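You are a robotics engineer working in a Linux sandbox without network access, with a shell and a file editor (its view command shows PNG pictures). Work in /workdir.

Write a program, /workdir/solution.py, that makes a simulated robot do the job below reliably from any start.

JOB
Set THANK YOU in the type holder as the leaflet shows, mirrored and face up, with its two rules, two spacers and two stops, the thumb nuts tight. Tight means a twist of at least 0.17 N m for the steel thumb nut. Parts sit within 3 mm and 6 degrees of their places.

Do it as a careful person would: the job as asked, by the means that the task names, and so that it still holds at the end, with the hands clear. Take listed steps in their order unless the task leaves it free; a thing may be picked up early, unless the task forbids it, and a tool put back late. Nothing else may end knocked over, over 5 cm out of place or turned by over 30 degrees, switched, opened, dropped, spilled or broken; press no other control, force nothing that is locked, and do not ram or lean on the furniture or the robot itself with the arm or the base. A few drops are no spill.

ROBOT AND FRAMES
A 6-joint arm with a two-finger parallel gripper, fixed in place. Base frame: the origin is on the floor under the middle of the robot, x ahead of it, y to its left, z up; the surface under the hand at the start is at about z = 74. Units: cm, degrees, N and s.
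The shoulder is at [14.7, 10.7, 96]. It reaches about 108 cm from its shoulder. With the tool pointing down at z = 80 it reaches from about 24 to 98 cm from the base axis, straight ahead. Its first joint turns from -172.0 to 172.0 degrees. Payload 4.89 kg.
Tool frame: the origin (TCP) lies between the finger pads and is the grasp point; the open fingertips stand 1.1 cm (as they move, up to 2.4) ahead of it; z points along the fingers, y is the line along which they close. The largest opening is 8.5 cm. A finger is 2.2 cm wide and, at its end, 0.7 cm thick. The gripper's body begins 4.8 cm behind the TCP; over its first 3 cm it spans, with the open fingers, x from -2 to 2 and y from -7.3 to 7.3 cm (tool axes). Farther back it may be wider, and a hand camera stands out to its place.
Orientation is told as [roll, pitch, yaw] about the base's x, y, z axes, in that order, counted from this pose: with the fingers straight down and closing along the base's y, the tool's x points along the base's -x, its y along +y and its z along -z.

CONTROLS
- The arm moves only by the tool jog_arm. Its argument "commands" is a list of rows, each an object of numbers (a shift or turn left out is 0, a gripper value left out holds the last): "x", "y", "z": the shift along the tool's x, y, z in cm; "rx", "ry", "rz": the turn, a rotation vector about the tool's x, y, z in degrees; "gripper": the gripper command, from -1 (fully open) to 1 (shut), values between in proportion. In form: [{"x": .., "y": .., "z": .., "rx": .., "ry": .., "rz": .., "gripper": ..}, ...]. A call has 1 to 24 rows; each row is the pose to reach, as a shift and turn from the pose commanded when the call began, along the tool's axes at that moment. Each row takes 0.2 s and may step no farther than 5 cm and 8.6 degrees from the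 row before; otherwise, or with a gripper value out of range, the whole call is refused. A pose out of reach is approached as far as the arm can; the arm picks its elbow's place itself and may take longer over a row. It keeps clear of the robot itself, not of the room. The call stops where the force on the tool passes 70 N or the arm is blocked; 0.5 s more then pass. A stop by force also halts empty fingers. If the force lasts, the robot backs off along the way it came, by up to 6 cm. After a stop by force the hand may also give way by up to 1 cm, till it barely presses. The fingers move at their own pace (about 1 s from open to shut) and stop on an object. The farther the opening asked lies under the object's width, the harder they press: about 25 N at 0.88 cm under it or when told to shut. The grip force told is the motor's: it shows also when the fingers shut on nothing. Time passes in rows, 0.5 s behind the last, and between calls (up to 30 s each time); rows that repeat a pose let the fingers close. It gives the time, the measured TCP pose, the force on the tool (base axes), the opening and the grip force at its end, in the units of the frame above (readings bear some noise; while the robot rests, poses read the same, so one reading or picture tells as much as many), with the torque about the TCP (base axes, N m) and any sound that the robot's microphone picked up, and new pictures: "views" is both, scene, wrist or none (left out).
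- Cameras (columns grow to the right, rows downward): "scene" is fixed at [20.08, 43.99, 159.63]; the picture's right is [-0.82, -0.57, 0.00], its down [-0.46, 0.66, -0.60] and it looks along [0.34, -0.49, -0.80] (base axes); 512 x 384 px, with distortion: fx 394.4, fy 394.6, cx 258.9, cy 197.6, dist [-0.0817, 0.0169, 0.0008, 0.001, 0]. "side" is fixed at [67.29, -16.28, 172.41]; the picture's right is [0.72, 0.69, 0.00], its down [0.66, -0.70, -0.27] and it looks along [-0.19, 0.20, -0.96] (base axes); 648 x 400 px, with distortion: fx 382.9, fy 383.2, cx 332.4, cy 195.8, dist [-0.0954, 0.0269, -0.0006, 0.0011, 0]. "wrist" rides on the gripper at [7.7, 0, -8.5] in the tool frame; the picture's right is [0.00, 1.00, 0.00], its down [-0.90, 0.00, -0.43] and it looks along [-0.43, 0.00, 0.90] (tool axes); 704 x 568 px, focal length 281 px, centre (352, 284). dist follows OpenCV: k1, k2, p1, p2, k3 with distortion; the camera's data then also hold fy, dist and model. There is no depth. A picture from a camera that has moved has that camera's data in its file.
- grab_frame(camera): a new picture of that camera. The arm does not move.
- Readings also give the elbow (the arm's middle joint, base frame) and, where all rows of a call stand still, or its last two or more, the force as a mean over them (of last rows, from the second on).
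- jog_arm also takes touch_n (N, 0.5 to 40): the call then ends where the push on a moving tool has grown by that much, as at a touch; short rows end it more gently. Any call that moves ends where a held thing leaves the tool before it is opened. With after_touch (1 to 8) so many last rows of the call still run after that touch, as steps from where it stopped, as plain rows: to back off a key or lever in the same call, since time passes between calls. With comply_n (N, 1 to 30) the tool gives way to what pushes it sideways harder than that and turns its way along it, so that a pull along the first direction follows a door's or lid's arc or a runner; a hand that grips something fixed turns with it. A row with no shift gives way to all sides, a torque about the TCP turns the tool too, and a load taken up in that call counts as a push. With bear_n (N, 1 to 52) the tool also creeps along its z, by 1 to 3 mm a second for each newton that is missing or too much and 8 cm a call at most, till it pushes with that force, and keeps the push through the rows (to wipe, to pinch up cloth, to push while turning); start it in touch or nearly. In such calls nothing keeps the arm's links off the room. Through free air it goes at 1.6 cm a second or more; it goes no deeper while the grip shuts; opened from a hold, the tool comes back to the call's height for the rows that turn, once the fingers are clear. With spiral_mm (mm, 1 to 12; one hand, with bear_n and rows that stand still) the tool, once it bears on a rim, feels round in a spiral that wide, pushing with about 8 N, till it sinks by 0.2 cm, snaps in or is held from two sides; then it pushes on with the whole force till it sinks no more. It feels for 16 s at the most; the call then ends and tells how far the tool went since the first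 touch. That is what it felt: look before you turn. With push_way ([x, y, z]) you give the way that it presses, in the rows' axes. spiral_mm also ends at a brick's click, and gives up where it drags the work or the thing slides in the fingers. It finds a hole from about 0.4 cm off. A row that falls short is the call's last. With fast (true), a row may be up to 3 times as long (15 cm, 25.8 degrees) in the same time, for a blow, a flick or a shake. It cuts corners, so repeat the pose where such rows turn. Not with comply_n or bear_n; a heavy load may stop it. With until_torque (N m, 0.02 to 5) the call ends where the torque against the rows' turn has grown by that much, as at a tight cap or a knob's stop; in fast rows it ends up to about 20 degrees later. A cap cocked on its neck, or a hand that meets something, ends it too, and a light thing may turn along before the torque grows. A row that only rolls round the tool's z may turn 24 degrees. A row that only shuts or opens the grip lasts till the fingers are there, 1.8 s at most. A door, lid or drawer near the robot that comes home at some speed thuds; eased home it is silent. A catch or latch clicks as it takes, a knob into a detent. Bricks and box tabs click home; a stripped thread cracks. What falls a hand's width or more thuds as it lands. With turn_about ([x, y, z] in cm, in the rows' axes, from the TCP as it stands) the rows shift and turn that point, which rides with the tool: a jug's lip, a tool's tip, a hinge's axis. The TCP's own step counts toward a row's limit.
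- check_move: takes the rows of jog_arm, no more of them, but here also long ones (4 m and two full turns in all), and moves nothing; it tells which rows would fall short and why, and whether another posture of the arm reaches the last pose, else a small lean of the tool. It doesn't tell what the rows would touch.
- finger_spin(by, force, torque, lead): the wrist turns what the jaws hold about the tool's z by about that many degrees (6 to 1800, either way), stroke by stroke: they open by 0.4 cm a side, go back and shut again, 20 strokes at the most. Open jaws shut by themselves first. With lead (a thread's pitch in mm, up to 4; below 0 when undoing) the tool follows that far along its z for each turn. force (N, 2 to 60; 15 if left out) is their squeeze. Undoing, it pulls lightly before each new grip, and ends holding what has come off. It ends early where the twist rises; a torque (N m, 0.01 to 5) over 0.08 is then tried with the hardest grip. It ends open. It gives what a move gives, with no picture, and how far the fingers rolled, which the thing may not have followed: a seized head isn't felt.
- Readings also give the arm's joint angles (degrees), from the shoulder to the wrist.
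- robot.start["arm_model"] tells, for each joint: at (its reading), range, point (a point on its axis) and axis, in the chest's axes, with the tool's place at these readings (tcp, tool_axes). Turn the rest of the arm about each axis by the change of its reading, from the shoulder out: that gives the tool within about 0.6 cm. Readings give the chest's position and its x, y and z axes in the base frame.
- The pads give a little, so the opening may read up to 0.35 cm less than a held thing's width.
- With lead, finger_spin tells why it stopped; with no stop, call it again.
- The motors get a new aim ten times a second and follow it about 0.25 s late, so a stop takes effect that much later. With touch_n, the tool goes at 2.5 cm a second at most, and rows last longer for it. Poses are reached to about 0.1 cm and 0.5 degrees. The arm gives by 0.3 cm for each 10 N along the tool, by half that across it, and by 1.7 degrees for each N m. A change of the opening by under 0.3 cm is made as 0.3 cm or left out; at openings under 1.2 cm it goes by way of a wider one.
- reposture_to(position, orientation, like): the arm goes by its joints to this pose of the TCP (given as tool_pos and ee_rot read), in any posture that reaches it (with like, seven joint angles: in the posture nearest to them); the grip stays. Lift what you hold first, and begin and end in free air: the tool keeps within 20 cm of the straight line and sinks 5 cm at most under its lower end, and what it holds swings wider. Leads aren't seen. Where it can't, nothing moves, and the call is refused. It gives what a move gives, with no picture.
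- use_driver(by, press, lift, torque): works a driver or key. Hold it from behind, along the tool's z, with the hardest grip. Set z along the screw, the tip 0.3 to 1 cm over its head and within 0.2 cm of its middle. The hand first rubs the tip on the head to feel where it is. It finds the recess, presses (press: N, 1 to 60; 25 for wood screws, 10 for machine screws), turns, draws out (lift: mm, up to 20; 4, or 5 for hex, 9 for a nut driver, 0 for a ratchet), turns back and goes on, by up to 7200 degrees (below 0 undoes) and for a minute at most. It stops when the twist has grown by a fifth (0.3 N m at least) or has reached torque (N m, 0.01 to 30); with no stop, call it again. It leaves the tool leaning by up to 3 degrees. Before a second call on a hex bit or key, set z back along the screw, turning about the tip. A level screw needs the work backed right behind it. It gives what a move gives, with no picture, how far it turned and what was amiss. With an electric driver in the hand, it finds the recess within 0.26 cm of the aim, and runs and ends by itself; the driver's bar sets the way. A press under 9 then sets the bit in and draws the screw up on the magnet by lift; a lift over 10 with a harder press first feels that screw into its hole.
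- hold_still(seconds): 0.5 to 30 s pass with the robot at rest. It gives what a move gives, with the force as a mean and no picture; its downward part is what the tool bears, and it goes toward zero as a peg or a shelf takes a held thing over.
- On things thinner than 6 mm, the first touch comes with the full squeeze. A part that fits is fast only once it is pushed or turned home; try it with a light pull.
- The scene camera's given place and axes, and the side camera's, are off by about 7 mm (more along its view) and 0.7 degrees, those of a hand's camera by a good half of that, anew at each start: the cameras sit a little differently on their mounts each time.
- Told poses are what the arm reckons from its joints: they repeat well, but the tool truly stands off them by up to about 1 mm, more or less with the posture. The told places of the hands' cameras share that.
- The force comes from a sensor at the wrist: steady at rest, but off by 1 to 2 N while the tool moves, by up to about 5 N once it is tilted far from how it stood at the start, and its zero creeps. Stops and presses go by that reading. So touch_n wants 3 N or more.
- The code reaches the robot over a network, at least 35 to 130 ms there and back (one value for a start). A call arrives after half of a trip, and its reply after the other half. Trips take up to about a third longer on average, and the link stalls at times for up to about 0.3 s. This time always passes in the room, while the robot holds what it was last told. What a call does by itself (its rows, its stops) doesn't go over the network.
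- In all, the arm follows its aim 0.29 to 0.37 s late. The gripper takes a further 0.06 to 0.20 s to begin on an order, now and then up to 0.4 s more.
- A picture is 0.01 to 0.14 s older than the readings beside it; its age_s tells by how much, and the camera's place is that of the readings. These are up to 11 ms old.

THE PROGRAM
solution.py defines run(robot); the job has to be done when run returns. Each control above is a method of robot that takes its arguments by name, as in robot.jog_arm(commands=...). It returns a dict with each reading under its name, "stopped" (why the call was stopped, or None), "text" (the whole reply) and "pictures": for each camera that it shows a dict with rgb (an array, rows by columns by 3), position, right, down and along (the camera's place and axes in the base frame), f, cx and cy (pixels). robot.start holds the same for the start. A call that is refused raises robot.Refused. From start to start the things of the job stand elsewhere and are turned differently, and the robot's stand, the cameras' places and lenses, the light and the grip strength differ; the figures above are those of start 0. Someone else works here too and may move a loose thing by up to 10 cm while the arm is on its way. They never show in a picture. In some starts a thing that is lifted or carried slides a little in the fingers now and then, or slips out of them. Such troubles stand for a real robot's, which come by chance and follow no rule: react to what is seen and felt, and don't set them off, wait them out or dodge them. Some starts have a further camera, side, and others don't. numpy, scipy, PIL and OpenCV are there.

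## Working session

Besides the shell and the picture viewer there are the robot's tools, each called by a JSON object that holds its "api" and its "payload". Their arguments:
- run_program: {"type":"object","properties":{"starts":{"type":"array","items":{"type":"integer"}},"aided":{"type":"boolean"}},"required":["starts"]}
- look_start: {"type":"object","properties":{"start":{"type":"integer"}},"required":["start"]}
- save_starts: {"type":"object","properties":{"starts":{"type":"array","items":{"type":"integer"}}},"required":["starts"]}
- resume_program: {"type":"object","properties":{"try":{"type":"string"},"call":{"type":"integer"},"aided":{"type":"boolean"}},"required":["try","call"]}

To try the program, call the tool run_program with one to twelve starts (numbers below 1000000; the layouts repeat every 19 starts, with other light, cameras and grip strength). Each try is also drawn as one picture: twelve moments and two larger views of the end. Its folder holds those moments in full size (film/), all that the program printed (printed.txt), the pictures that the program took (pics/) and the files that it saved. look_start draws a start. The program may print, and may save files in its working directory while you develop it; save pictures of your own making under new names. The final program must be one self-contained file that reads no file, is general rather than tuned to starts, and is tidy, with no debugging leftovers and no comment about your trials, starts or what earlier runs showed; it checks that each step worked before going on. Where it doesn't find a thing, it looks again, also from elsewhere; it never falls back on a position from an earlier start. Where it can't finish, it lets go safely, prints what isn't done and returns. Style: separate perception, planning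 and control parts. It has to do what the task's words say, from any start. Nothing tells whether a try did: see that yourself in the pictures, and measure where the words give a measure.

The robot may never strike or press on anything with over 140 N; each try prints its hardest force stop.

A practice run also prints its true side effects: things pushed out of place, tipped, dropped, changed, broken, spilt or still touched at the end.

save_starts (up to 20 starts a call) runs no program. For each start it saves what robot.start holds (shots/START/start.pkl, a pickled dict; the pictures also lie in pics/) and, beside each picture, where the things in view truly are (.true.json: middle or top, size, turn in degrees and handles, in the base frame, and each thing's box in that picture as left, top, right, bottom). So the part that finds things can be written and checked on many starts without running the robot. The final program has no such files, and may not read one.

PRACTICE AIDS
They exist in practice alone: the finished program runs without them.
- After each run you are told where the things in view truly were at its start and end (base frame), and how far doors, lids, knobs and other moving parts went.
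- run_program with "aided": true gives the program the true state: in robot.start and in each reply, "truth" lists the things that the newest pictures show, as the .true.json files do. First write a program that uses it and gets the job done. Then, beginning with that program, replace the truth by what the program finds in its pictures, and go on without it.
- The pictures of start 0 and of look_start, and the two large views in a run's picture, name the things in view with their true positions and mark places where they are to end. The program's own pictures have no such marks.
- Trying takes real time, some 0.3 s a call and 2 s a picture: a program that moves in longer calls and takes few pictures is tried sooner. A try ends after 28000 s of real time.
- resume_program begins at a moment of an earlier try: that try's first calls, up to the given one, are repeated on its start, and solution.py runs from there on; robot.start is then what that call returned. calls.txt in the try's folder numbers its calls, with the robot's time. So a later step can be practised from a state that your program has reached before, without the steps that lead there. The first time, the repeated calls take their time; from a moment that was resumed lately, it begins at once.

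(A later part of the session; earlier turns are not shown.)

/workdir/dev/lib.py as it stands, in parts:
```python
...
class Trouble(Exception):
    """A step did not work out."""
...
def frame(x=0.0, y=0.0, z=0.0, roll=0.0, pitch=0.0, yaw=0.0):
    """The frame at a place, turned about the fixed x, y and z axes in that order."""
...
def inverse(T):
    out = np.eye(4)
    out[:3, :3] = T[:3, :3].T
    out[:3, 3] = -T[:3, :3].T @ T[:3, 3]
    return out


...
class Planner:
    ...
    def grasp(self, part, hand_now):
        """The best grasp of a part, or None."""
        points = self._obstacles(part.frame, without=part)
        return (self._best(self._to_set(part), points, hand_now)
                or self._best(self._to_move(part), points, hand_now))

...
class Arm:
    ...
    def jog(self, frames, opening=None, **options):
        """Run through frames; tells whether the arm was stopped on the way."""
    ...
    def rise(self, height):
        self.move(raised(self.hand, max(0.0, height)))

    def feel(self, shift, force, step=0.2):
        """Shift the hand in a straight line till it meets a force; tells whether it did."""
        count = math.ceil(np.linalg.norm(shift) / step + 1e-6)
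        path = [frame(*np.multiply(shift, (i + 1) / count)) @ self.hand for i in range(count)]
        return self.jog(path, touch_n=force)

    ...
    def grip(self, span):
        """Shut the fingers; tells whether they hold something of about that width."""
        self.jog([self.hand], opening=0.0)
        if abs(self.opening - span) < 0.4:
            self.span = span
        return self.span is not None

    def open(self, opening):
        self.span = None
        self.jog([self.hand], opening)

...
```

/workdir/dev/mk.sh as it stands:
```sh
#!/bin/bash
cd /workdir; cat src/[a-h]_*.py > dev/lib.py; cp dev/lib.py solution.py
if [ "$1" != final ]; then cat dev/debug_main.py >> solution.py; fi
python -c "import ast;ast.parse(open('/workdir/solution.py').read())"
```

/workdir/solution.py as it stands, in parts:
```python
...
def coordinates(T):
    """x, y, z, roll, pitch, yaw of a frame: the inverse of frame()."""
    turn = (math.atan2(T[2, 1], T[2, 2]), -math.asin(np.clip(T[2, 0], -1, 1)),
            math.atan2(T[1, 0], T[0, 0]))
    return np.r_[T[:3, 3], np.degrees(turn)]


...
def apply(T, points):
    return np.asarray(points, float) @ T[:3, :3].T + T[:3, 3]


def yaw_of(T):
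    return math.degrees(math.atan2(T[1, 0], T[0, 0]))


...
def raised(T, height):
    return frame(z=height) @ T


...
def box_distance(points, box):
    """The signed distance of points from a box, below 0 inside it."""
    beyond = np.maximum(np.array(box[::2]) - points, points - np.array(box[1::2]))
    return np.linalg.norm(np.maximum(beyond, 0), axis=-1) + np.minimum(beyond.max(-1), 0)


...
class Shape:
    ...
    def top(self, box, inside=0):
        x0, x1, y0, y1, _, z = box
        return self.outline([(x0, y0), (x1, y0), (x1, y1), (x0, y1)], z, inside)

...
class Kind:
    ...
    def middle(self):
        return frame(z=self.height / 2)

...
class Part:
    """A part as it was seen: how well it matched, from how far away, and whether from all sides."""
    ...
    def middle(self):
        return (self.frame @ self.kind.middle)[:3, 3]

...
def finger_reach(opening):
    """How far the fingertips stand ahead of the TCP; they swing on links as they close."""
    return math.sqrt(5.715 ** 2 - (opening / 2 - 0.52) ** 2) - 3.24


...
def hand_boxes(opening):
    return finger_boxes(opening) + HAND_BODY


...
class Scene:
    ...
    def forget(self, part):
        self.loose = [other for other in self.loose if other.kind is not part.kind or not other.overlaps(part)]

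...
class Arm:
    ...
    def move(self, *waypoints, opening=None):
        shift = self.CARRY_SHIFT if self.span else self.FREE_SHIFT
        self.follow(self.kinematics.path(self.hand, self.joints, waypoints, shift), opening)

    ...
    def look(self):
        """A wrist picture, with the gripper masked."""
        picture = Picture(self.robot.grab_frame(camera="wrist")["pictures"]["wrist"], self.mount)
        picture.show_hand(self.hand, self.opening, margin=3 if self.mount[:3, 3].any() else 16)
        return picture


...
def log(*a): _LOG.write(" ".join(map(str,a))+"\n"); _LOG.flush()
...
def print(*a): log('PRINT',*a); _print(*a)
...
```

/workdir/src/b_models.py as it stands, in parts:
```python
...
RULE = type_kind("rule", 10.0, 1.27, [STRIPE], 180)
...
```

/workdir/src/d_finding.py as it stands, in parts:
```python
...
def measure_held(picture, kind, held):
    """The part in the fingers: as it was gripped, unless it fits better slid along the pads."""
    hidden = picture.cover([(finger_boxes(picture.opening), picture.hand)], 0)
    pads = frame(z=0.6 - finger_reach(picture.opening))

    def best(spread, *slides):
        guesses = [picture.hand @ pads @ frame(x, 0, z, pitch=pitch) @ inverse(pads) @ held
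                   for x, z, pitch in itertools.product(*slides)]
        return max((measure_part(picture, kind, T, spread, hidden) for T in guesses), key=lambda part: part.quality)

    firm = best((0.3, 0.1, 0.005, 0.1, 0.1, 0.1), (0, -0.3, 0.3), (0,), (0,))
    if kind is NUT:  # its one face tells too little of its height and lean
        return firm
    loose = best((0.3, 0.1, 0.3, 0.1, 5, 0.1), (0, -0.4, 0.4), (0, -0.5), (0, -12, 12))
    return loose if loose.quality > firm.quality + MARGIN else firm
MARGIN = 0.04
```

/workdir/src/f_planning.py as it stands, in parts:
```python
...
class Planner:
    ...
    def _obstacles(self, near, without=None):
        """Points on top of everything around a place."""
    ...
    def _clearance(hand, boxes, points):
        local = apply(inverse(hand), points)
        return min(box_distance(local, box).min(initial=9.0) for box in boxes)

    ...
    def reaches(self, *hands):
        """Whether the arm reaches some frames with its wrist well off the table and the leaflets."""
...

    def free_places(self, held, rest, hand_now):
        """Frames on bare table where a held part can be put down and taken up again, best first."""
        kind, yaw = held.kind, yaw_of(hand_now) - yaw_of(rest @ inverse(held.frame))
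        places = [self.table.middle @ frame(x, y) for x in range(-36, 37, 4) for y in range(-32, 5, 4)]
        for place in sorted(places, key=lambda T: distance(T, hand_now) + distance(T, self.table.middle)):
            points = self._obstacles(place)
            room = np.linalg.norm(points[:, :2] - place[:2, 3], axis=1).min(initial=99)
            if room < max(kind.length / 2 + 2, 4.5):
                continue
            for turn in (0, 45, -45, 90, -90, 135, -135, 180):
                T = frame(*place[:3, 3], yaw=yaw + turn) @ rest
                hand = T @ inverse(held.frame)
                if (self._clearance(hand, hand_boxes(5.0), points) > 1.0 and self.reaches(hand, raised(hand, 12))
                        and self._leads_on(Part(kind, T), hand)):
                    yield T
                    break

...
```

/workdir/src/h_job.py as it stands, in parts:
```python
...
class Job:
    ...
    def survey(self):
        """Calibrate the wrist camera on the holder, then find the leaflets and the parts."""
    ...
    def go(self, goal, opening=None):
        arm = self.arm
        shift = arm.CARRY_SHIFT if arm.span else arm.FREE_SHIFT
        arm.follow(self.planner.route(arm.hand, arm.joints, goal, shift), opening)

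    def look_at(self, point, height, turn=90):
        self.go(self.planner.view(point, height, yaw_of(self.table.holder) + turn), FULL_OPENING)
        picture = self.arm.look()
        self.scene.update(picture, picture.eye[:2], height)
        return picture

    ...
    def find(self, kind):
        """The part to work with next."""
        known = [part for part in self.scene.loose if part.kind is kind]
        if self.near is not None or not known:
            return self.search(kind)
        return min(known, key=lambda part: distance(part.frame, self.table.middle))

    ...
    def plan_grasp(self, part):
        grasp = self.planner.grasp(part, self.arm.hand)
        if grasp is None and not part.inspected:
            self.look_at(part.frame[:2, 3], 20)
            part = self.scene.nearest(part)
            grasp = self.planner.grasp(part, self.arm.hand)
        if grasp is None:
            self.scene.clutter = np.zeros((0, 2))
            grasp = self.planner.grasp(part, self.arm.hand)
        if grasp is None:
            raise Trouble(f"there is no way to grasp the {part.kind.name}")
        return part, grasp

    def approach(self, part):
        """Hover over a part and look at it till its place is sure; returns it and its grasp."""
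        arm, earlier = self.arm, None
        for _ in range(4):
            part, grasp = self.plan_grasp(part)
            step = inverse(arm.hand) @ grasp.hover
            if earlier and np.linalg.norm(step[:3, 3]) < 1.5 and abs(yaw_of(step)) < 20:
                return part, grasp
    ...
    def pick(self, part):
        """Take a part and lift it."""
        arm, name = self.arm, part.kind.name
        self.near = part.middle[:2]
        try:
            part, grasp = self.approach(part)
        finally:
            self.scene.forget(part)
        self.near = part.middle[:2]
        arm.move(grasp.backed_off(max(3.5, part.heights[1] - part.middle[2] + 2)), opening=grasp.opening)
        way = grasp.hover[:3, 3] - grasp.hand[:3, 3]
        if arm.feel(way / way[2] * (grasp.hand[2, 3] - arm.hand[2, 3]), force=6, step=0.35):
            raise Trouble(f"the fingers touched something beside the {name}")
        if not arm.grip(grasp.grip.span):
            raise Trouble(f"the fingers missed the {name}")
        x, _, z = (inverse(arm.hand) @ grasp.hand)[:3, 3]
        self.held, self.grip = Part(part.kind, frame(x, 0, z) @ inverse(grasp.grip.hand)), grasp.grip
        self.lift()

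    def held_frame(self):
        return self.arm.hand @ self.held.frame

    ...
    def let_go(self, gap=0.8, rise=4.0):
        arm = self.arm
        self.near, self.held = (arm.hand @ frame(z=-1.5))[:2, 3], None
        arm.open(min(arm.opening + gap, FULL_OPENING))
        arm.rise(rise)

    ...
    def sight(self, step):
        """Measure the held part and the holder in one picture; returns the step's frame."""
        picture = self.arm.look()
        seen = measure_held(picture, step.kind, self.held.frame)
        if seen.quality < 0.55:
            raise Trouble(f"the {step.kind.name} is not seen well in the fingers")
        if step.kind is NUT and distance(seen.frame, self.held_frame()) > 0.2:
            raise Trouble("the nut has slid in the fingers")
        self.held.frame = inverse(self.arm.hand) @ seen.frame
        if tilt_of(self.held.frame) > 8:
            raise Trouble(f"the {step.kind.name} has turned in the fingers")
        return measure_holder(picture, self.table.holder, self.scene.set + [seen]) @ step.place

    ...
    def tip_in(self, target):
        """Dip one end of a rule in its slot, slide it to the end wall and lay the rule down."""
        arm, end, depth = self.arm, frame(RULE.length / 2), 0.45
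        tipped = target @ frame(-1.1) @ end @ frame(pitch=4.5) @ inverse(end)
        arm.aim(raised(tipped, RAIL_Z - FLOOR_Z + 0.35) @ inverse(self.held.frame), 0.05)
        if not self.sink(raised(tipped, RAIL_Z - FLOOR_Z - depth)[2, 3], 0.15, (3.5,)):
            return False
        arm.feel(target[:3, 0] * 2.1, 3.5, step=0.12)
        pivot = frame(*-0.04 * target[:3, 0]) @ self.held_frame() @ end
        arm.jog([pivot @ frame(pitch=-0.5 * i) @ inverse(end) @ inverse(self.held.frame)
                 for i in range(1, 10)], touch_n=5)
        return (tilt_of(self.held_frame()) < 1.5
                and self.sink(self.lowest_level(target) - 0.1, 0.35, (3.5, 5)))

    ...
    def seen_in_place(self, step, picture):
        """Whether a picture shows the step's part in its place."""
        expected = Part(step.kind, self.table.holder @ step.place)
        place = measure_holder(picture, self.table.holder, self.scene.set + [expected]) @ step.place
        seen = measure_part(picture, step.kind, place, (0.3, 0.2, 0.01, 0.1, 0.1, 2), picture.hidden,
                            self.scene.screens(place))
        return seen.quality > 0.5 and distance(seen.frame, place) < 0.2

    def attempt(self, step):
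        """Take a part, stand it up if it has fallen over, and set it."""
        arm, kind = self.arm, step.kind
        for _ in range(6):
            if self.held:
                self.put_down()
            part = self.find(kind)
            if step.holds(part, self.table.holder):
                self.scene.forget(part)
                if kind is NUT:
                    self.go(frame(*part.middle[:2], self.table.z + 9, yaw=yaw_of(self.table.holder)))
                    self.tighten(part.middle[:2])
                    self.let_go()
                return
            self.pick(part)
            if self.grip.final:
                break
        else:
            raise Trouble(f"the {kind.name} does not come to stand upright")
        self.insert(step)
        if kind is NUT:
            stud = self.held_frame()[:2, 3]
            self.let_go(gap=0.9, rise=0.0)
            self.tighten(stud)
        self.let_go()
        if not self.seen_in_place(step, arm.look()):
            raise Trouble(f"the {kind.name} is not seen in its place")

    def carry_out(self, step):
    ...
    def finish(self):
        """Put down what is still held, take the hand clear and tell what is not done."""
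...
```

```bash
cd /workdir && python - <<'E'
import re
p='src/d_finding.py'; s=open(p).read()
s=s.replace("firm.quality + MARGIN else firm\nMARGIN = 0.04\n","firm.quality + 0.08 else firm\n")
open(p,'w').write(s)
p='src/h_job.py'; s=open(p).read()
s=s.replace('''        if arm.feel(way / way[2] * (grasp.hand[2, 3] - arm.hand[2, 3]), force=6, step=0.35):
            raise Trouble(f"the fingers touched something beside the {name}")
''','''        if arm.feel(way / way[2] * (grasp.hand[2, 3] - arm.hand[2, 3]), force=6, step=0.35):
            if grasp.grip.final or arm.hand[2, 3] > grasp.hand[2, 3] + 0.45:
                raise Trouble(f"the fingers touched something beside the {name}")
            arm.rise(0.1)
''')
s=s.replace("if seen.quality < 0.55:\n            raise Trouble(f\"the {step.kind.name} is not seen well","if seen.quality < 0.45:\n            raise Trouble(f\"the {step.kind.name} is not seen well")
s=s.replace('''        arm, end, depth = self.arm, frame(RULE.length / 2), 0.45
        tipped = target @ frame(-1.1) @ end @ frame(pitch=4.5) @ inverse(end)
''','''        arm, end, depth, tilt = self.arm, frame(RULE.length / 2), 0.6, 6.0
        tipped = target @ frame(-1.1) @ end @ frame(pitch=tilt) @ inverse(end)
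''')
s=s.replace('''        pivot = frame(*-0.04 * target[:3, 0]) @ self.held_frame() @ end
        arm.jog([pivot @ frame(pitch=-0.5 * i) @ inverse(end) @ inverse(self.held.frame)
                 for i in range(1, 10)], touch_n=5)
''','''        at_wall = end @ frame(z=depth)
        pivot = frame(*-0.06 * target[:3, 0]) @ self.held_frame() @ at_wall
        arm.jog([pivot @ frame(pitch=pitch) @ inverse(self.held.frame @ at_wall)
                 for pitch in np.linspace(0, -tilt, 13)[1:]], touch_n=5)
''')
open(p,'w').write(s)
E
grep -n "STEP rule" -A60 runs/019_start1/log.txt | cut -c1-190 | sed 's/  */ /g' | grep -v "look #" | head -60; cat dev/common_main.py | head -40
```

```text
318:STEP rule on the first line's side
319- plan_grasp rule q0.91 r34 [44.609 4.542 73.989 0. -0. 60.435] -> hand [ 44.6 4.5 77.6 0. -0. -119.6] c0.0 span 1.27 final True open 3.0
321- plan_grasp rule q0.92 r23 [44.622 4.612 73.989 0. -0. 60.472] -> hand [ 44.6 4.6 77.6 0. -0. -119.5] c0.0 span 1.27 final True open 3.0
322- feel [-0. -0. -3.53] 6 -> False H[-11.207 -17.435 3.581 -0.2 -0.1 -29.221] F[-0.3, 0.9, 0.7]
323- grip True 1.27 1.29 42.9
324-FORCED DROP rule P[-10.858 -7.47 6.341 6.7 20.7 -18.321]
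325-PRINT rule on the first line's side: forced drop
331- locate rule at [-13.643 -11.843] q0.83 mid [-13.464 -13.21 0.676] up [ 0.002 1. -0.007] world [48.804 6.839 74.665]
332- search rule q0.83 insp True [-13.464 -13.21 0.676]
333- plan_grasp rule q0.83 r15 [ 49.174 5.729 74.673 90.413 -0.138 -161.587] -> hand [ 49.5 7.1 76.8 0.4 -20.1 -161.7] c24.0 span 2.34 final False open 4.0
334- feel [ 0.01 -0.02 -3.47] 6 -> False H[-13.695 -12.464 2.831 0.6 -20.1 -71.821] F[1.1, 1.0, -0.6]
335- grip True 2.34 2.31 42.5
336- feel [ 0. 0. -5.75] 4 -> True P[ -12.197 -17.171 5.052 132.947 89.593 -119.025] F[2.6, 2.4, 0.6]
337- put_down H[ -14.587 -16.784 14.831 0.9 69.7 -161.121]
343- locate rule at [-12.06 -15.8 ] q0.87 mid [-12.519 -16.008 5.057] up [-1. -0. 0.003] world [46.007 5.893 79.047]
344- search rule q0.87 insp True [-12.519 -16.008 5.057]
345- plan_grasp rule q0.87 r15 [44.896 5.526 79.044 -2.563 89.852 15.737] -> hand [ 47.6 6.4 80.4 0. -49.9 -161.7] c0.9 span 1.27 final False open 3.0
346- feel [ 0. -0. -6.96] 6 -> False H[-13.086 -14.445 6.501 -0.2 -50.3 -71.621] F[1.8, 0.5, -1.4]
347- grip True 1.27 1.29 42.7
348- feel [ 0. 0. -5.75] 4 -> True P[-12.533 -15.825 0.048 -0.231 0.3 153.286] F[-1.0, 1.7, -2.5]
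349- put_down H[-11.196 -16.505 11.871 0.1 40. -26.321]
351- search rule q0.96 insp False [-12.599 -15.753 1.17 ]
352- plan_grasp rule q0.96 r23 [46.262 5.973 73.989 0. -0. 63.208] -> hand [46.3 6. 77.6 0. -0. 63.2] c0.0 span 1.27 final True open 3.0
354- plan_grasp rule q0.93 r23 [46.217 5.986 73.989 0. -0. 63.263] -> hand [46.2 6. 77.6 0. -0. 63.3] c0.0 span 1.27 final True open 3.0
355- feel [-0. -0. -3.45] 6 -> False H[-12.636 -15.765 3.591 -0.3 0.4 153.479] F[-0.2, 1.3, 0.3]
356- grip True 1.27 1.29 42.6
358- measure_held q0.97 [-0.014 0.012 0.058 0.001 0.069 -0.026]
359- measure_holder [ 0.034 -0. 0.008 0. -0. -0.03 ]
360- aim [-0.022 0.004 0.04 -0.192 0.069 -0.117]
361- feel [ 0. 0. -0.84] 3.5 -> False P[-6.155 6.283 1.532 -0.201 4.569 -0.147] F[-0.2, 0.0, -1.7]
362- feel [-0. -2.1 0. ] 3.5 -> True P[-5.085 6.257 1.522 -0.301 4.569 -0.148] F[0.4, 1.4, -2.9]
363- feel [ 0. 0. -0.62] 3.5 -> True P[-5.139 6.216 0.678 -0.299 0.069 -0.047] F[0.3, 0.1, -1.6]
364- tip_in True P[-5.139 6.216 0.678 -0.299 0.069 -0.047]
366- measure_holder [ 0.021 -0. -0.012 0. -0. 0.012]
367- seen_in_place True (array([-0.031, -0.002, -0. , 0.001, -0.002, -0.094]), 0.78)
368:STEP rule on the second line's side
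369- plan_grasp rule q0.61 r21 [ 39.529 -17.928 73.989 0. -0. 103.503] -> hand [ 39.5 -17.9 77.6 0. -0. -76.5] c0.0 span 1.27 final True open 3.0
371- plan_grasp rule q0.90 r23 [ 39.538 -17.918 73.989 0. -0. 103.431] -> hand [ 39.5 -17.9 77.6 0. -0. -76.6] c0.0 span 1.27 final True open 3.0
372- feel [-0. -0. -3.55] 6 -> False H[ 11.301 -22.464 3.531 -0.1 0.1 13.479] F[0.3, 0.3, -0.1]
373- grip True 1.27 1.29 42.7
374-FORCED DROP rule P[ -4.879 -5.425 6.194 13.2 -12.7 -0.321]
375-PRINT rule on the second line's side: forced drop
381- locate rule at [-4.445 -9.316] q0.90 mid [-4.347 -9.798 0.66 ] up [-0.001 -1. -0.006] world [52.22 -2.277 74.65 ]
382- search rule q0.90 insp True [-4.347 -9.798 0.66 ]
383-PRINT rule on the second line's side: there is no way to grasp the rule
389- locate rule at [-4.47 -9.404] q0.89 mid [-4.352 -9.789 0.676] up [-0.001 -1. -0.007] world [52.229 -2.272 74.666]
390- search rule q0.89 insp True [-4.352 -9.789 0.676]
391-PRINT rule on the second line's side: there is no way to grasp the rule
397- locate rule at [-4.474 -9.397] q0.83 mid [-4.338 -9.805 0.688] up [ 0.002 1. -0.008] world [52.213 -2.286 74.678]
398- search rule q0.83 insp True [-4.338 -9.805 0.688]
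399-PRINT rule on the second line's side: there is no way to grasp the rule
405- locate rule at [-4.36 -9.417] q0.85 mid [-4.339 -9.794 0.684] up [-0.002 -1. -0.003] world [52.224 -2.285 74.673]
406- search rule q0.85 insp True [-4.339 -9.794 0.684]
407-PRINT rule on the second line's side: there is no way to grasp the rule
413- locate rule at [-4.36 -9.387] q0.83 mid [-4.347 -9.787 0.697] up [-0.003 -1. -0.001] world [52.231 -2.277 74.686]
414- search rule q0.83 insp True [-4.347 -9.787 0.697]
415-PRINT rule on the second line's side: there is no way to grasp the rule
421- locate rule at [-4.404 -9.413] q0.90 mid [-4.348 -9.79 0.668] up [ 0.001 1. -0.009] world [52.228 -2.276 74.657]
422- search rule q0.90 insp True [-4.348 -9.79 0.668]
423-PRINT rule on the second line's side: there is no way to grasp the rule


import pickle
LOG=open("log.txt","w")
def log(*a): LOG.write(" ".join(map(str,a))+"\n"); LOG.flush()
np.set_printoptions(suppress=True,precision=3,linewidth=170)
PICS=[]
def dump(**k):
    pickle.dump(dict(k,pics=[dict(rgb=p.rgb,told=p.told,hand=p.hand,opening=p.opening,f=p.focal[0],tag=getattr(p,'tag','')) for p in PICS]),open('log.pkl','wb'))
def camera_at(point,yaw,pitch=0):
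    T=frame(yaw=yaw,pitch=pitch); T[:3,3]=np.array(point)-T[:3,:3]@CAMERA_IN_HAND
    return T
def snap(arm,tag=''):
    p=arm.look(); p.tag=tag; PICS.append(p); return p
def setup(robot):
    arm=Arm(robot); k=arm.kinematics
    sc,H=guess_holder(Picture(robot.start['pictures']['scene']),np.array([50,0.]),100,0.6,74,range(0,360,5))
    def view(target,h,yaw,pitch=0):
        arm.travel(camera_at([*target[:2],74+h],yaw,pitch)); return snap(arm,'cal')
    M=H@HOLDER_MIDDLE; y0=yaw_of(H)
    pic=view(apply(M,[0,-3,0]),30,y0+90)
    sc,H=guess_holder(pic,M[:2,3],24,0.3,74,np.r_[y0-10:y0+11:2])
    M=H@HOLDER_MIDDLE; y0=yaw_of(H); pics=[pic]; G=[H]
    for off,h,yaw,pitch in [((-3,0),20,0,0),((0,1),24,90,20),((3,0),20,180,0),((0,-7),18,90,-18),((-20,-12),24,90,0),((20,-12),24,90,0)]:
        pic=view(apply(M,[*off,0]),h,y0+yaw,pitch)
        sc,T=guess_holder(pic,M[:2,3],16,0.2,74,np.r_[y0-3:y0+4:1.5]); pics.append(pic); G.append(T)
    arm.mount,H,sup=calibrate(pics,G); log('CAL',coordinates(arm.mount),coordinates(H),sup)
    H[2,3]=74.0
    return arm,H
def things(robot):
    out={}
    for t in robot.start['truth']:
        n=t['name']; n=n.split()[-1].upper() if 'letter' in n else n.split()[-1]
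        T=frame(*t['centre'][:2],74,yaw=t['yaw'])
        if all(distance(T,o)>1 for o in out.get(n,[])): out.setdefault(n,[]).append(T)
    return out
def line(A,B,step):
    n=max(1,math.ceil(np.linalg.norm(B[:3,3]-A[:3,3])/step-1e-6))
    out=[]
    for i in range(n):
```

```bash
cd /workdir && grep -h -B3 "fingers touched" runs/019_start*/log.txt | cut -c1-210 | sed 's/  */ /g' | grep -E "plan_grasp|feel" | head -24
```

```text
 plan_grasp rule q0.77 r15 [ 81.547 -25.198 76.359 88.547 0.261 81.426] -> hand [ 83.3 -21.1 77.9 -2.9 60.2 78.9] c21.6 span 2.34 final False open 3.1
 feel [ 0.09 -0.01 -3.5 ] 6 -> True H[-10.362 6.271 4.285 -3.2 60.4 168.406] F[-2.3, -0.4, -1.7]
 plan_grasp rule q0.73 r15 [ 81.564 -25.195 76.324 87.271 0.332 81.408] -> hand [ 83.2 -21.6 78.3 3.6 -40.3 -100.9] c23.7 span 2.34 final False open 3.1
 feel [ 0.16 -0.02 -3.48] 6 -> True H[ -9.992 6.091 4.645 3.4 -40.4 -10.594] F[-1.6, 0.4, -0.1]
 plan_grasp rule q0.87 r15 [ 81.56 -25.193 76.34 87.829 0.115 81.457] -> hand [ 83.3 -21.1 77.9 -4.4 60. 77.7] c21.6 span 2.34 final False open 3.1
 feel [ 0.13 -0.02 -3.49] 6 -> True H[-10.412 6.232 4.325 -4.1 60.2 167.606] F[-2.1, -0.4, -1.0]
 plan_grasp rule q0.82 r15 [ 81.569 -25.193 76.304 -88.372 -0.054 -98.621] -> hand [ 83.2 -21.6 78.3 2.1 -40. -100. ] c23.7 span 2.34 final False open 3.1
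 feel [ 0.1 -0.01 -3.45] 6 -> True H[ -9.932 6.231 4.565 2. -39.9 -10.194] F[-1.8, 0.0, -1.1]
 plan_grasp rule q0.86 r15 [ 81.56 -25.22 76.329 -87.74 -0.116 -98.582] -> hand [ 83.3 -21.1 77.9 -4.5 60. 77.5] c21.6 span 2.34 final False open 3.1
 feel [ 0.14 -0.02 -3.5 ] 6 -> True H[-10.382 6.152 4.335 -4.2 60.2 167.606] F[-2.4, -1.3, -0.5]
 plan_grasp rule q0.83 r15 [ 81.55 -25.198 76.327 -87.809 -0.047 -98.589] -> hand [ 83.3 -21.2 78.2 2.9 -40. -100.4] c23.7 span 2.34 final False open 3.1
 feel [ 0.13 -0.02 -3.38] 6 -> True H[-10.272 6.201 4.615 3. -40. -10.794] F[-0.8, -0.2, -1.0]
 plan_grasp rule q0.79 r15 [ 55.711 3.583 76.691 174.979 -0.015 -89.835] -> hand [ 55.9 4.6 78.4 -5.3 -19.9 -88. ] c25.1 span 1.27 final False open 3.0
 feel [-0.3 -0. -3.45] 6 -> True H[ -6.196 -6.006 4.805 -5.6 -20. 1.974] F[-0.7, -0.4, 0.3]
 plan_grasp rule q0.77 r15 [ 55.716 3.54 76.695 174.511 0.149 -89.861] -> hand [ 55.9 4.7 78.2 -6.3 -29.7 -86.7] c23.8 span 1.27 final False open 3.0
 feel [-0.34 -0. -3.53] 6 -> True H[ -6.286 -6.006 4.795 -6.3 -29.7 3.174] F[-0.1, 0.2, 0.8]
 plan_grasp rule q0.75 r15 [ 55.735 3.54 76.724 174.177 0.051 -89.864] -> hand [ 55.9 4.7 78.3 -6.7 -29.8 -86.5] c23.8 span 1.27 final False open 3.0
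 feel [-0.36 -0. -3.53] 6 -> True H[ -6.166 -6.056 4.645 -6.9 -29.6 3.374] F[-1.7, 0.1, 0.5]
 plan_grasp rule q0.77 r15 [ 55.707 3.526 76.689 -175.253 -0.188 90.083] -> hand [ 55.8 4.7 78.2 -5.5 -29.7 -87.2] c23.8 span 1.27 final False open 3.0
 feel [-0.29 -0. -3.5 ] 6 -> True H[ -6.166 -6.146 4.545 -5.9 -29.7 2.874] F[-0.8, -0.4, -0.1]
 plan_grasp rule q0.78 r15 [ 55.704 3.54 76.696 174.887 0.075 -89.851] -> hand [ 55.9 4.6 78.4 -5.4 -19.8 -88. ] c25.1 span 1.27 final False open 3.0
 feel [-0.31 -0. -3.46] 6 -> True H[ -6.165 -5.926 4.785 -5.2 -20. 1.774] F[-0.9, 0.1, 0.6]
```

```bash
cd /workdir && python - <<'E'
p='src/f_planning.py'; s=open(p).read()
s=s.replace('''    def free_places(self, held, rest, hand_now):''','''    def way_out(self, part, hand_now):
        """For a part that is hemmed in: the shut fingers on its top, and a shift into the open."""
        low, high = part.heights
        points = self._obstacles(part.frame, without=part)
        beside = points[points[:, 2] > low + 0.3] * (1, 1, 0) + (0, 0, part.middle[2])

        def crowding(shift):
            gaps = box_distance(apply(inverse(part.frame), beside - shift), part.kind.box)
            return np.exp(-gaps).sum() + 100 * (gaps < -0.25).sum()

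        shifts = [2.5 * (self.table.holder @ frame(yaw=turn))[:3, 0] for turn in range(0, 360, 15)]
        shift = min(shifts, key=lambda shift: crowding(shift / 2) + crowding(shift))
        for turn in (0, 30, -30, 60, -60, 90):
            hand = frame(*part.middle[:2], high + finger_reach(0), yaw=yaw_of(hand_now) + turn)
            if self._clearance(hand, hand_boxes(0), points) > 0.1 and self.reaches(hand, raised(hand, 6)):
                return hand, shift
        raise Trouble(f"the fingers cannot get at the {part.kind.name}")

    def free_places(self, held, rest, hand_now):''')
open(p,'w').write(s)
p='src/h_job.py'; s=open(p).read()
s=s.replace('''        if grasp is None:
            raise Trouble(f"there is no way to grasp the {part.kind.name}")
        return part, grasp
''','''        if grasp is None:
            self.drag(part)
            raise Trouble(f"the {part.kind.name} could not be grasped where it lay")
        return part, grasp

    def drag(self, part):
        """Draw a part that is hemmed in toward the open, with the shut fingers on its top."""
        arm = self.arm
        hand, shift = self.planner.way_out(part, arm.hand)
        self.go(raised(hand, 6), opening=0.0)
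        if arm.feel((0, 0, -7.2), force=4, step=0.35):
            arm.jog([frame(*share * shift) @ arm.hand for share in np.linspace(0, 1, 11)], bear_n=6)
        arm.rise(6)
''')
s=s.replace('''        if not self.seen_in_place(step, arm.look()):
            raise Trouble(f"the {kind.name} is not seen in its place")
''','''        self.confirm(step)
''')
s=s.replace('''    def attempt(self, step):''','''    def confirm(self, step):
        """Make sure that a part is in its place, with a second look from above if need be."""
        place = self.table.holder @ step.place
        if not (self.seen_in_place(step, self.arm.look())
                or self.seen_in_place(step, self.look_at(place[:2, 3], 17))):
            raise Trouble(f"the {step.kind.name} is not seen in its place")

    def attempt(self, step):''')
open(p,'w').write(s)
E
bash dev/mk.sh; cat > dev/hem_main.py <<'E'
# test: hem parts in beside the holder, then set them
def run(robot):
    job=Job(robot); job.survey(); arm=job.arm; H=job.table.holder
    try:
        for i,(idx,place,roll) in enumerate(((14,frame(-6,-8.9,1.2),0),(15,frame(-6,9.3,1.6),50),(0,frame(2.3,-3,1.0,yaw=0),0))):
            step=job.steps[idx]; job.near=None
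            job.pick(job.find(step.kind))
            T=H@place@frame(roll=roll)
            job.go(raised(H@place,4)@inverse(job.held.frame)); arm.move(raised(T,2)@inverse(job.held.frame)); arm.feel((0,0,-2),4)
            job.let_go(rise=9); arm.move(frame(*arm.hand[:3,3],yaw=yaw_of(arm.hand)))
            log('STEP',step)
            for k in range(2):
                part=job.find(step.kind); log('found',coordinates(inverse(H)@part.frame)); 
                log('grasp possible',job.planner.grasp(part,arm.hand) is not None)
                if k==0: job.drag(part); job.near=part.middle[:2]
                job.scene.forget(part)
            try:
                job.attempt(step); job.scene.set.append(Part(step.kind,H@step.place))
            except Trouble as t: print(t)
    except Trouble as t: print('stop',t)
    job.finish()
E
cat dev/hem_main.py >> solution.py
```

```text
(no output)
```

{"api": "run_program", "payload": {"starts": [1,3]}}

```text
start 1: the program ran to its end; ended at 296 s after 154 calls; force stops 0; side effects: none; picture: runs/020_start1/film.png
truly, at the start (base frame, cm): brass letter t middle [72.9, -4.8, 75.2], turned 114.0 degrees; brass letter h middle [51.3, 20.7, 75.2], turned 123.0 degrees; brass letter a middle [44.9, 34.3, 75.2], turned -62.0 degrees; brass letter n middle [72.9, 19.0, 75.2], turned -101.0 degrees; brass letter k middle [71.7, 12.0, 75.2], turned 117.0 degrees; blank spacer middle [70.0, -19.6, 75.0], turned 20.0 degrees; brass letter y middle [56.9, 27.3, 75.2], turned -91.0 degrees; brass letter o middle [46.6, -4.8, 75.2], turned 116.0 degrees; brass letter u middle [43.8, 21.1, 75.2], turned 147.0 degrees; blank spacer middle [84.7, -28.0, 75.0], turned 122.0 degrees; brass rule middle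 [39.5, -17.9, 75.2], turned 104.0 degrees; line stop middle [50.0, -17.9, 75.0], turned 26.0 degrees; brass rule middle [44.6, 4.6, 75.2], turned -120.0 degrees; line stop middle [62.1, -20.7, 75.0], turned 62.0 degrees; steel thumb nut middle [70.5, -36.0, 74.6], turned -150.0 degrees; steel thumb nut middle [47.5, -11.5, 74.6], turned -103.0 degrees
truly, at the end (base frame, cm): brass letter t middle [64.3, -5.7, 75.8], turned -90.0 degrees; brass letter h middle [51.3, 20.7, 75.2], turned 123.0 degrees; brass letter a middle [44.9, 34.3, 75.2], turned -62.0 degrees; brass letter n middle [72.9, 19.0, 75.2], turned -101.0 degrees; brass letter k middle [71.7, 12.0, 75.2], turned 117.0 degrees; blank spacer middle [70.0, -19.6, 75.0], turned 20.0 degrees; brass letter y middle [56.9, 27.3, 75.2], turned -91.0 degrees; brass letter o middle [46.6, -4.8, 75.2], turned 116.0 degrees; brass letter u middle [43.8, 21.1, 75.2], turned 147.0 degrees; blank spacer middle [84.7, -28.0, 75.0], turned 122.0 degrees; brass rule middle [55.8, -1.6, 75.8], turned -90.0 degrees; line stop middle [50.0, -17.9, 75.0], turned 26.0 degrees; brass rule middle [51.8, -0.7, 74.6], turned 88.0 degrees; line stop middle [62.1, -20.7, 75.0], turned 62.0 degrees; steel thumb nut middle [70.5, -36.0, 74.6], turned -150.0 degrees; steel thumb nut middle [47.5, -11.5, 74.6], turned -103.0 degrees
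the fingers touched something beside the rule
Not done: T on the first line's side; H on the first line's side; A on the first line's side; N on the first line's side; K on the first line's side; spacer on the second line's side; Y on the second line's side; O on the second line's side; U on the second line's side; spacer on the second line's side; stop on the first line's side; stop on the second line's side; nut on the first line's side; nut on the second line's side; rule on the first line's side; rule on the second line's side

start 3: the program ran to its end; ended at 387 s after 202 calls; force stops 0; side effects: none; picture: runs/020_start3/film.png
truly, at the start (base frame, cm): brass letter t middle [50.1, 19.2, 75.2], turned -108.0 degrees; brass letter h middle [56.0, 29.4, 75.2], turned -14.0 degrees; brass letter a middle [44.1, 39.8, 75.2], turned 79.0 degrees; brass letter n middle [52.6, -3.8, 75.2], turned -27.0 degrees; brass letter k middle [55.3, 22.4, 75.2], turned 166.0 degrees; blank spacer middle [65.3, -20.8, 75.0], turned 88.0 degrees; brass letter y middle [38.3, 8.3, 75.2], turned -119.0 degrees; brass letter o middle [64.9, 32.2, 75.2], turned 114.0 degrees; brass letter u middle [48.9, 4.9, 75.2], turned -13.0 degrees; blank spacer middle [42.5, 0.4, 75.0], turned 97.0 degrees; brass rule middle [74.5, -26.5, 75.2], turned 148.0 degrees; line stop middle [45.4, 12.2, 75.0], turned -147.0 degrees; brass rule middle [57.8, -8.9, 75.2], turned 11.0 degrees; line stop middle [63.8, -29.4, 75.0], turned -81.0 degrees; steel thumb nut middle [69.2, -15.1, 74.6], turned -149.0 degrees; steel thumb nut middle [71.6, -7.2, 74.6], turned -74.0 degrees
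truly, at the end (base frame, cm): brass letter t middle [64.3, -0.7, 75.8], turned -91.0 degrees; brass letter h middle [56.0, 29.4, 75.2], turned -14.0 degrees; brass letter a middle [44.1, 39.8, 75.2], turned 79.0 degrees; brass letter n middle [52.6, -3.8, 75.2], turned -27.0 degrees; brass letter k middle [55.3, 22.4, 75.2], turned 166.0 degrees; blank spacer middle [65.3, -20.8, 75.0], turned 88.0 degrees; brass letter y middle [38.3, 8.3, 75.2], turned -119.0 degrees; brass letter o middle [64.9, 32.2, 75.2], turned 114.0 degrees; brass letter u middle [48.7, 5.0, 75.2], turned -12.0 degrees; blank spacer middle [42.5, 0.4, 75.0], turned 97.0 degrees; brass rule middle [55.7, 3.5, 75.8], turned 90.0 degrees; line stop middle [45.4, 12.2, 75.0], turned -147.0 degrees; brass rule middle [51.5, 4.6, 74.6], turned -85.0 degrees; line stop middle [63.8, -29.4, 75.0], turned -81.0 degrees; steel thumb nut middle [69.2, -15.1, 74.6], turned -149.0 degrees; steel thumb nut middle [71.6, -7.2, 74.6], turned -74.0 degrees
the fingers touched something beside the rule
Not done: T on the first line's side; H on the first line's side; A on the first line's side; N on the first line's side; K on the first line's side; spacer on the second line's side; Y on the second line's side; O on the second line's side; U on the second line's side; spacer on the second line's side; stop on the first line's side; stop on the second line's side; nut on the first line's side; nut on the second line's side; rule on the first line's side; rule on the second line's side
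```

```bash
cd /workdir; for s in 1 3; do echo == $s; cut -c1-190 runs/020_start$s/log.txt | sed 's/  */ /g' | grep -v -E "look #|calibrate|measure_holder|aim " | tail -n +2 | head -60; done
```

```text
== 1
 plan_grasp rule q0.92 r32 [44.77 4.981 73.968 0. -0. 60.53 ] -> hand [44.8 5. 77.5 0. -0. 60.5] c0.0 span 1.27 final True open 3.0
 plan_grasp rule q0.90 r23 [44.586 4.588 73.968 0. -0. 60.388] -> hand [44.6 4.6 77.5 0. -0. 60.4] c0.0 span 1.27 final True open 3.0
 feel [-0. -0. -3.57] 6 -> False H[-11.227 -17.387 3.542 0.1 -0.3 150.504] F[-0.1, 0.3, -0.8]
 grip True 1.27 1.29 42.9
 feel [ 0 0 -2] 4 -> False P[-5.941 -8.905 1.14 -0.3 -0.2 0.004] F[-0.2, 0.6, -2.5]
STEP rule on the first line's side
 search rule q0.86 insp False [-5.902 -8.738 1.17 ]
found [ -5.902 -8.738 0. 0. -0. 177.855]
grasp possible True
 feel [ 0. 0. -7.2] 4 -> True H[-5.888 -8.767 4.742 -0.4 -0.1 89.904] F[0.2, 0.3, -0.4]
 locate rule at [-5.97 -9.629] q0.96 mid [ -5.914 -10.169 0.677] up [ 0. 1. -0.013] world [51.847 -0.703 74.646]
 search rule q0.96 insp True [ -5.914 -10.169 0.677]
found [-5.872 -9. 0.693 90.765 -0.027 -2.086]
grasp possible True
 locate rule at [-5.948 -9.591] q0.96 mid [ -5.919 -10.166 0.684] up [ 0. 1. -0.012] world [51.851 -0.699 74.652]
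 search rule q0.96 insp True [ -5.919 -10.166 0.684]
 plan_grasp rule q0.96 r15 [ 53.02 -0.742 74.667 90.716 -0.016 -92.122] -> hand [ 51.9 0.1 76.8 0.8 -30. -92.5] c23.9 span 2.34 final False open 3.1
 feel [ 0.04 -0. -3.46] 6 -> True H[ -6.728 -10.217 3.452 1.1 -30. -2.796] F[0.7, 0.5, 0.7]
PRINT the fingers touched something beside the rule
 plan_grasp rule q0.97 r31 [ 39.568 -17.942 73.968 0. -0. 103.472] -> hand [ 39.6 -17.9 77.5 0. -0. -76.5] c0.0 span 1.27 final True open 3.0
 plan_grasp rule q0.91 r23 [ 39.509 -17.93 73.968 0. -0. 103.41 ] -> hand [ 39.5 -17.9 77.5 0. -0. -76.6] c0.0 span 1.27 final True open 3.0
 feel [-0. -0. -3.48] 6 -> False H[ 11.333 -22.505 3.582 0. -0.3 13.404] F[0.0, 0.8, 0.7]
 grip True 1.27 1.29 42.8
 feel [ 0 0 -2] 4 -> True P[-5.938 9.311 1.794 50.1 -0.1 -0.096] F[-0.6, 2.7, 1.2]
STEP rule on the second line's side
 search rule q0.93 insp False [-5.564 9.749 1.17 ]
found [ -5.564 9.749 0. 0. -0. 168.304]
grasp possible True
 feel [ 0. 0. -7.2] 4 -> True H[-5.589 9.723 4.732 0.1 -0.2 89.604] F[0.4, 0.5, 0.5]
 search rule q0.93 insp False [-7.484 10.349 1.17 ]
found [ -7.484 10.349 0. 0. -0. 168.194]
grasp possible True
 search rule q0.93 insp False [-7.479 10.363 1.17 ]
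 plan_grasp rule q0.93 r23 [72.38 0.86 73.968 0. -0. 78.225] -> hand [72.4 0.9 77.5 0. -0. 78.2] c0.0 span 1.27 final True open 2.1
 plan_grasp rule q0.86 r23 [72.34 0.854 73.968 0. -0. 78.108] -> hand [72.3 0.9 77.5 0. -0. 78.1] c0.0 span 1.27 final True open 2.1
 feel [-0. -0. -3.5] 6 -> False H[ -7.399 10.283 3.582 0. -0.1 168.004] F[0.7, 0.5, -0.1]
 grip True 1.27 1.29 42.5
 measure_held q0.99 [0.003 0.021 0. 0.001 0.007 0.004]
 feel [ 0. 0. -0.96] 3.5 -> False P[-6.098 -6.217 1.511 0.301 6.007 0.008] F[0.0, 0.3, -2.8]
 feel [ 0. -2.1 0. ] 3.5 -> True P[-5.368 -6.187 1.521 0.301 6.007 0.008] F[-0.9, 1.2, -2.1]
 tip_in False P[-5.484 -6.201 1.41 0.401 2.407 0.008]
 measure_held q0.88 [-0.019 -0.014 -0. 0.001 0.021 -0.03 ]
 feel [ 0. 0. -0.98] 3.5 -> False P[-6.083 -6.213 1.513 0.099 6.128 -0.022] F[-0.6, 0.3, -2.6]
 feel [ 0. -2.1 0. ] 3.5 -> True P[-5.053 -6.273 1.513 0.099 6.128 -0.022] F[-0.1, 1.1, -2.2]
 feel [ 0. 0. -0.51] 3.5 -> True P[-5.059 -6.273 0.65 0.102 0.128 -0.022] F[0.1, 0.8, -1.4]
 tip_in True P[-5.059 -6.273 0.65 0.102 0.128 -0.022]
 seen_in_place True (array([-0.029, 0.026, 0. , 0. , -0.003, -0.038]), 0.99)
 plan_grasp T q0.86 r20 [ 73.338 -4.845 73.968 0. -0. 113.735] -> hand [ 73.5 -5.2 77.5 0. -0. 113.7] c0.0 span 2.54 final True open 4.2
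 plan_grasp T q0.96 r23 [ 73.341 -4.846 73.968 0. -0. 113.212] -> hand [ 73.5 -5.2 77.5 0. -0. 113.2] c0.0 span 2.54 final True open 4.2
 feel [-0. -0. -3.55] 6 -> False H[ -1.519 11.464 3.502 -0.1 0.2 -156.596] F[-0.7, -0.1, -0.4]
 grip True 2.54 2.52 42.9
 feel [ 0 0 -2] 4 -> False P[ 2.361 -2.986 1. 0. -0. 0.004] F[0.1, 0.0, -0.4]
STEP T on the first line's side
 search T q0.86 insp False [ 2.345 -2.928 1.17 ]
found [ 2.345 -2.928 0. 0. -0. -0.324]
grasp possible True
 feel [ 0. 0. -7.2] 4 -> False H[ 2.342 -2.956 3.632 -0.1 -0.1 89.704] F[0.2, 0.2, 0.4]
 search T q0.93 insp False [ 3.793 -8.721 1.17 ]
found [ 3.793 -8.721 0. 0. -0. -2.034]
grasp possible True
== 3
 plan_grasp rule q0.83 r35 [57.766 -8.77 73.918 0. -0. 11.39 ] -> hand [57.8 -8.8 77.5 0. -0. 11.4] c0.0 span 1.27 final True open 3.0
 plan_grasp rule q0.87 r24 [57.758 -8.793 73.918 0. -0. 11.529] -> hand [57.8 -8.8 77.5 0. -0. 11.5] c0.0 span 1.27 final True open 3.0
 feel [-0. -0. -3.45] 6 -> False H[ 7.23 -4.142 3.612 0.1 -0.1 101.694] F[-0.2, -0.8, 1.0]
 grip True 1.27 1.28 25.8
 feel [ 0 0 -2] 4 -> False P[-5.953 -8.846 1.19 0.2 0.1 0.094] F[1.2, -0.3, -1.2]
STEP rule on the first line's side
 search rule q0.87 insp False [-5.928 -8.939 1.17 ]
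found [ -5.928 -8.939 0. 0. -0. -175.054]
grasp possible True
 feel [ 0. 0. -7.2] 4 -> True H[-6.029 -8.968 4.732 -0.1 0.1 90.194] F[-0.1, 0.1, 0.9]
 locate rule at [ -6.069 -10.164] q0.88 mid [ -6.28 -10.493 0.725] up [-0.005 1. -0.013] world [51.415 4.728 74.643]
 search rule q0.88 insp True [ -6.28 -10.493 0.725]
found [-6.387 -9.328 0.74 90.763 0.27 5.267]
grasp possible True
 locate rule at [ -6.046 -10.171] q0.87 mid [ -6.246 -10.483 0.704] up [-0.003 1. -0.01 ] world [51.424 4.694 74.623]
 search rule q0.87 insp True [ -6.246 -10.483 0.704]
 plan_grasp rule q0.87 r15 [ 52.589 4.805 74.635 90.581 0.178 -84.587] -> hand [ 51. 8.4 76.8 0.7 -29.8 -84.9] c25.2 span 2.34 final False open 3.1
 feel [ 0.04 0. -3.56] 6 -> True H[ -9.932 -10.781 3.632 0.7 -29.6 4.994] F[0.6, -0.2, 0.4]
PRINT the fingers touched something beside the rule
 plan_grasp rule q0.74 r45 [ 74.483 -26.331 73.918 0. -0. 147.381] -> hand [ 74.5 -26.3 77.5 0. -0. -32.6] c0.0 span 1.27 final True open 3.0
 plan_grasp rule q0.89 r24 [ 74.454 -26.314 73.918 0. -0. 147.656] -> hand [ 74.5 -26.3 77.5 0. -0. -32.3] c0.0 span 1.27 final True open 3.0
 feel [-0. -0. -3.45] 6 -> False H[24.791 12.535 3.602 0. -0. 57.594] F[-0.1, 0.2, 0.7]
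 grip True 1.27 1.28 26.2
 feel [ 0 0 -2] 4 -> False P[-5.972 9.358 1.708 50.3 -0. -0.206] F[1.0, -0.8, 0.8]
STEP rule on the second line's side
 locate rule at [-5.896 10.923] q0.82 mid [-5.89 11.08 0.647] up [0.011 1. 0.019] world [72.988 4.378 74.566]
 search rule q0.82 insp True [-5.89 11.08 0.647]
found [ -5.896 9.91 0.624 88.889 -0.616 179.702]
grasp possible True
 feel [ 0. 0. -7.2] 4 -> True H[ -5.882 11.022 3.622 -0.2 0.1 -25.006] F[-0.2, 0.0, 1.2]
 locate rule at [-3.899 12.417] q0.85 mid [-3.853 12.365 0.599] up [-0.006 -1. -0.003] world [74.277 2.343 74.517]
 search rule q0.85 insp True [-3.853 12.365 0.599]
found [ -3.86 11.195 0.603 -90.181 0.324 -0.356]
grasp possible True
 locate rule at [-3.932 12.426] q0.92 mid [-3.846 12.374 0.607] up [-0.006 -0.999 0.045] world [74.286 2.337 74.525]
 search rule q0.92 insp True [-3.846 12.374 0.607]
 plan_grasp rule q0.92 r15 [ 73.117 2.342 74.473 -87.448 0.371 -90.264] -> hand [ 74.2 1.6 76.9 -2.6 -10.4 90.2] c26.3 span 2.34 final False open 4.0
 feel [ 0.15 -0. -3.47] 6 -> False H[ -3.02 12.217 2.952 -2.7 -10.2 179.994] F[0.0, -0.5, 1.6]
 grip True 2.34 2.32 26.2
 feel [ 0. 0. -5.8] 4 -> True P[ 12.403 -3.226 5.025 -131.738 -89.734 176.648] F[1.7, 0.4, 1.1]
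 put_down H[ 13.227 -5.653 14.862 1. 79.8 -44.106]
 locate rule at [11.405 -3.391] q0.84 mid [11.552 -4.123 5.063] up [-1. 0.001 0.002] world [ 57.817 -13.092 78.982]
 search rule q0.84 insp True [11.552 -4.123 5.063]
 plan_grasp rule q0.84 r15 [ 58.596 -13.965 78.979 26.048 89.871 157.779] -> hand [ 56.7 -11.9 80.4 -0.1 -49.9 -48.2] c0.9 span 1.27 final False open 3.0
 feel [-0.01 -0. -6.96] 6 -> False H[ 10.298 -5.168 6.482 -0.3 -50. 41.894] F[0.6, -0.4, 0.3]
 grip True 1.27 1.28 25.7
 feel [ 0. 0. -5.83] 4 -> True P[ 11.537 -4.11 0.078 -0.153 -0. -138.034] F[-0.6, 0.8, -2.2]
 put_down H[12.642 -3.082 11.902 0.2 39.9 42.094]
 search rule q0.87 insp False [11.458 -4.177 1.17 ]
 plan_grasp rule q0.87 r23 [ 57.763 -12.998 73.918 0. -0. 132.311] -> hand [ 57.8 -13. 77.5 0. -0. -47.7] c0.0 span 1.27 final True open 3.0
 plan_grasp rule q0.91 r24 [ 57.781 -12.968 73.918 0. -0. 132.449] -> hand [ 57.8 -13. 77.5 0. -0. -47.6] c0.0 span 1.27 final True open 3.0
 feel [-0. -0. -3.58] 6 -> False H[11.46 -4.15 3.512 -0.3 -0.2 42.594] F[-0.8, -0.1, 1.1]
 grip True 1.27 1.28 26.0
 measure_held q0.90 [-0.014 0.006 -0. 0.001 -0.003 0.006]
 feel [ 0. 0. -0.96] 3.5 -> False P[-6.16 -6.231 1.405 0.001 6.197 -0.099] F[0.2, 0.0, -2.3]
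 feel [ 0. -2.1 0. ] 3.5 -> True P[-5.11 -6.224 1.375 0.001 6.197 0.001] F[-0.6, 0.7, -1.4]
 feel [ 0. 0. -0.42] 3.5 -> True P[-5.103 -6.217 0.66 0.101 0.197 -0.099] F[0.1, -0.2, -1.4]
 tip_in True P[-5.103 -6.217 0.66 0.101 0.197 -0.099]
 seen_in_place True (array([ 0.008, 0.033, 0. , -0. , -0.002, 0.375]), 0.64)
 plan_grasp T q0.86 r33 [ 50.046 19.256 73.918 0. -0. -108.121] -> hand [ 50.2 19.6 77.4 0. -0. -108.1] c0.0 span 2.54 final True open 4.2
```

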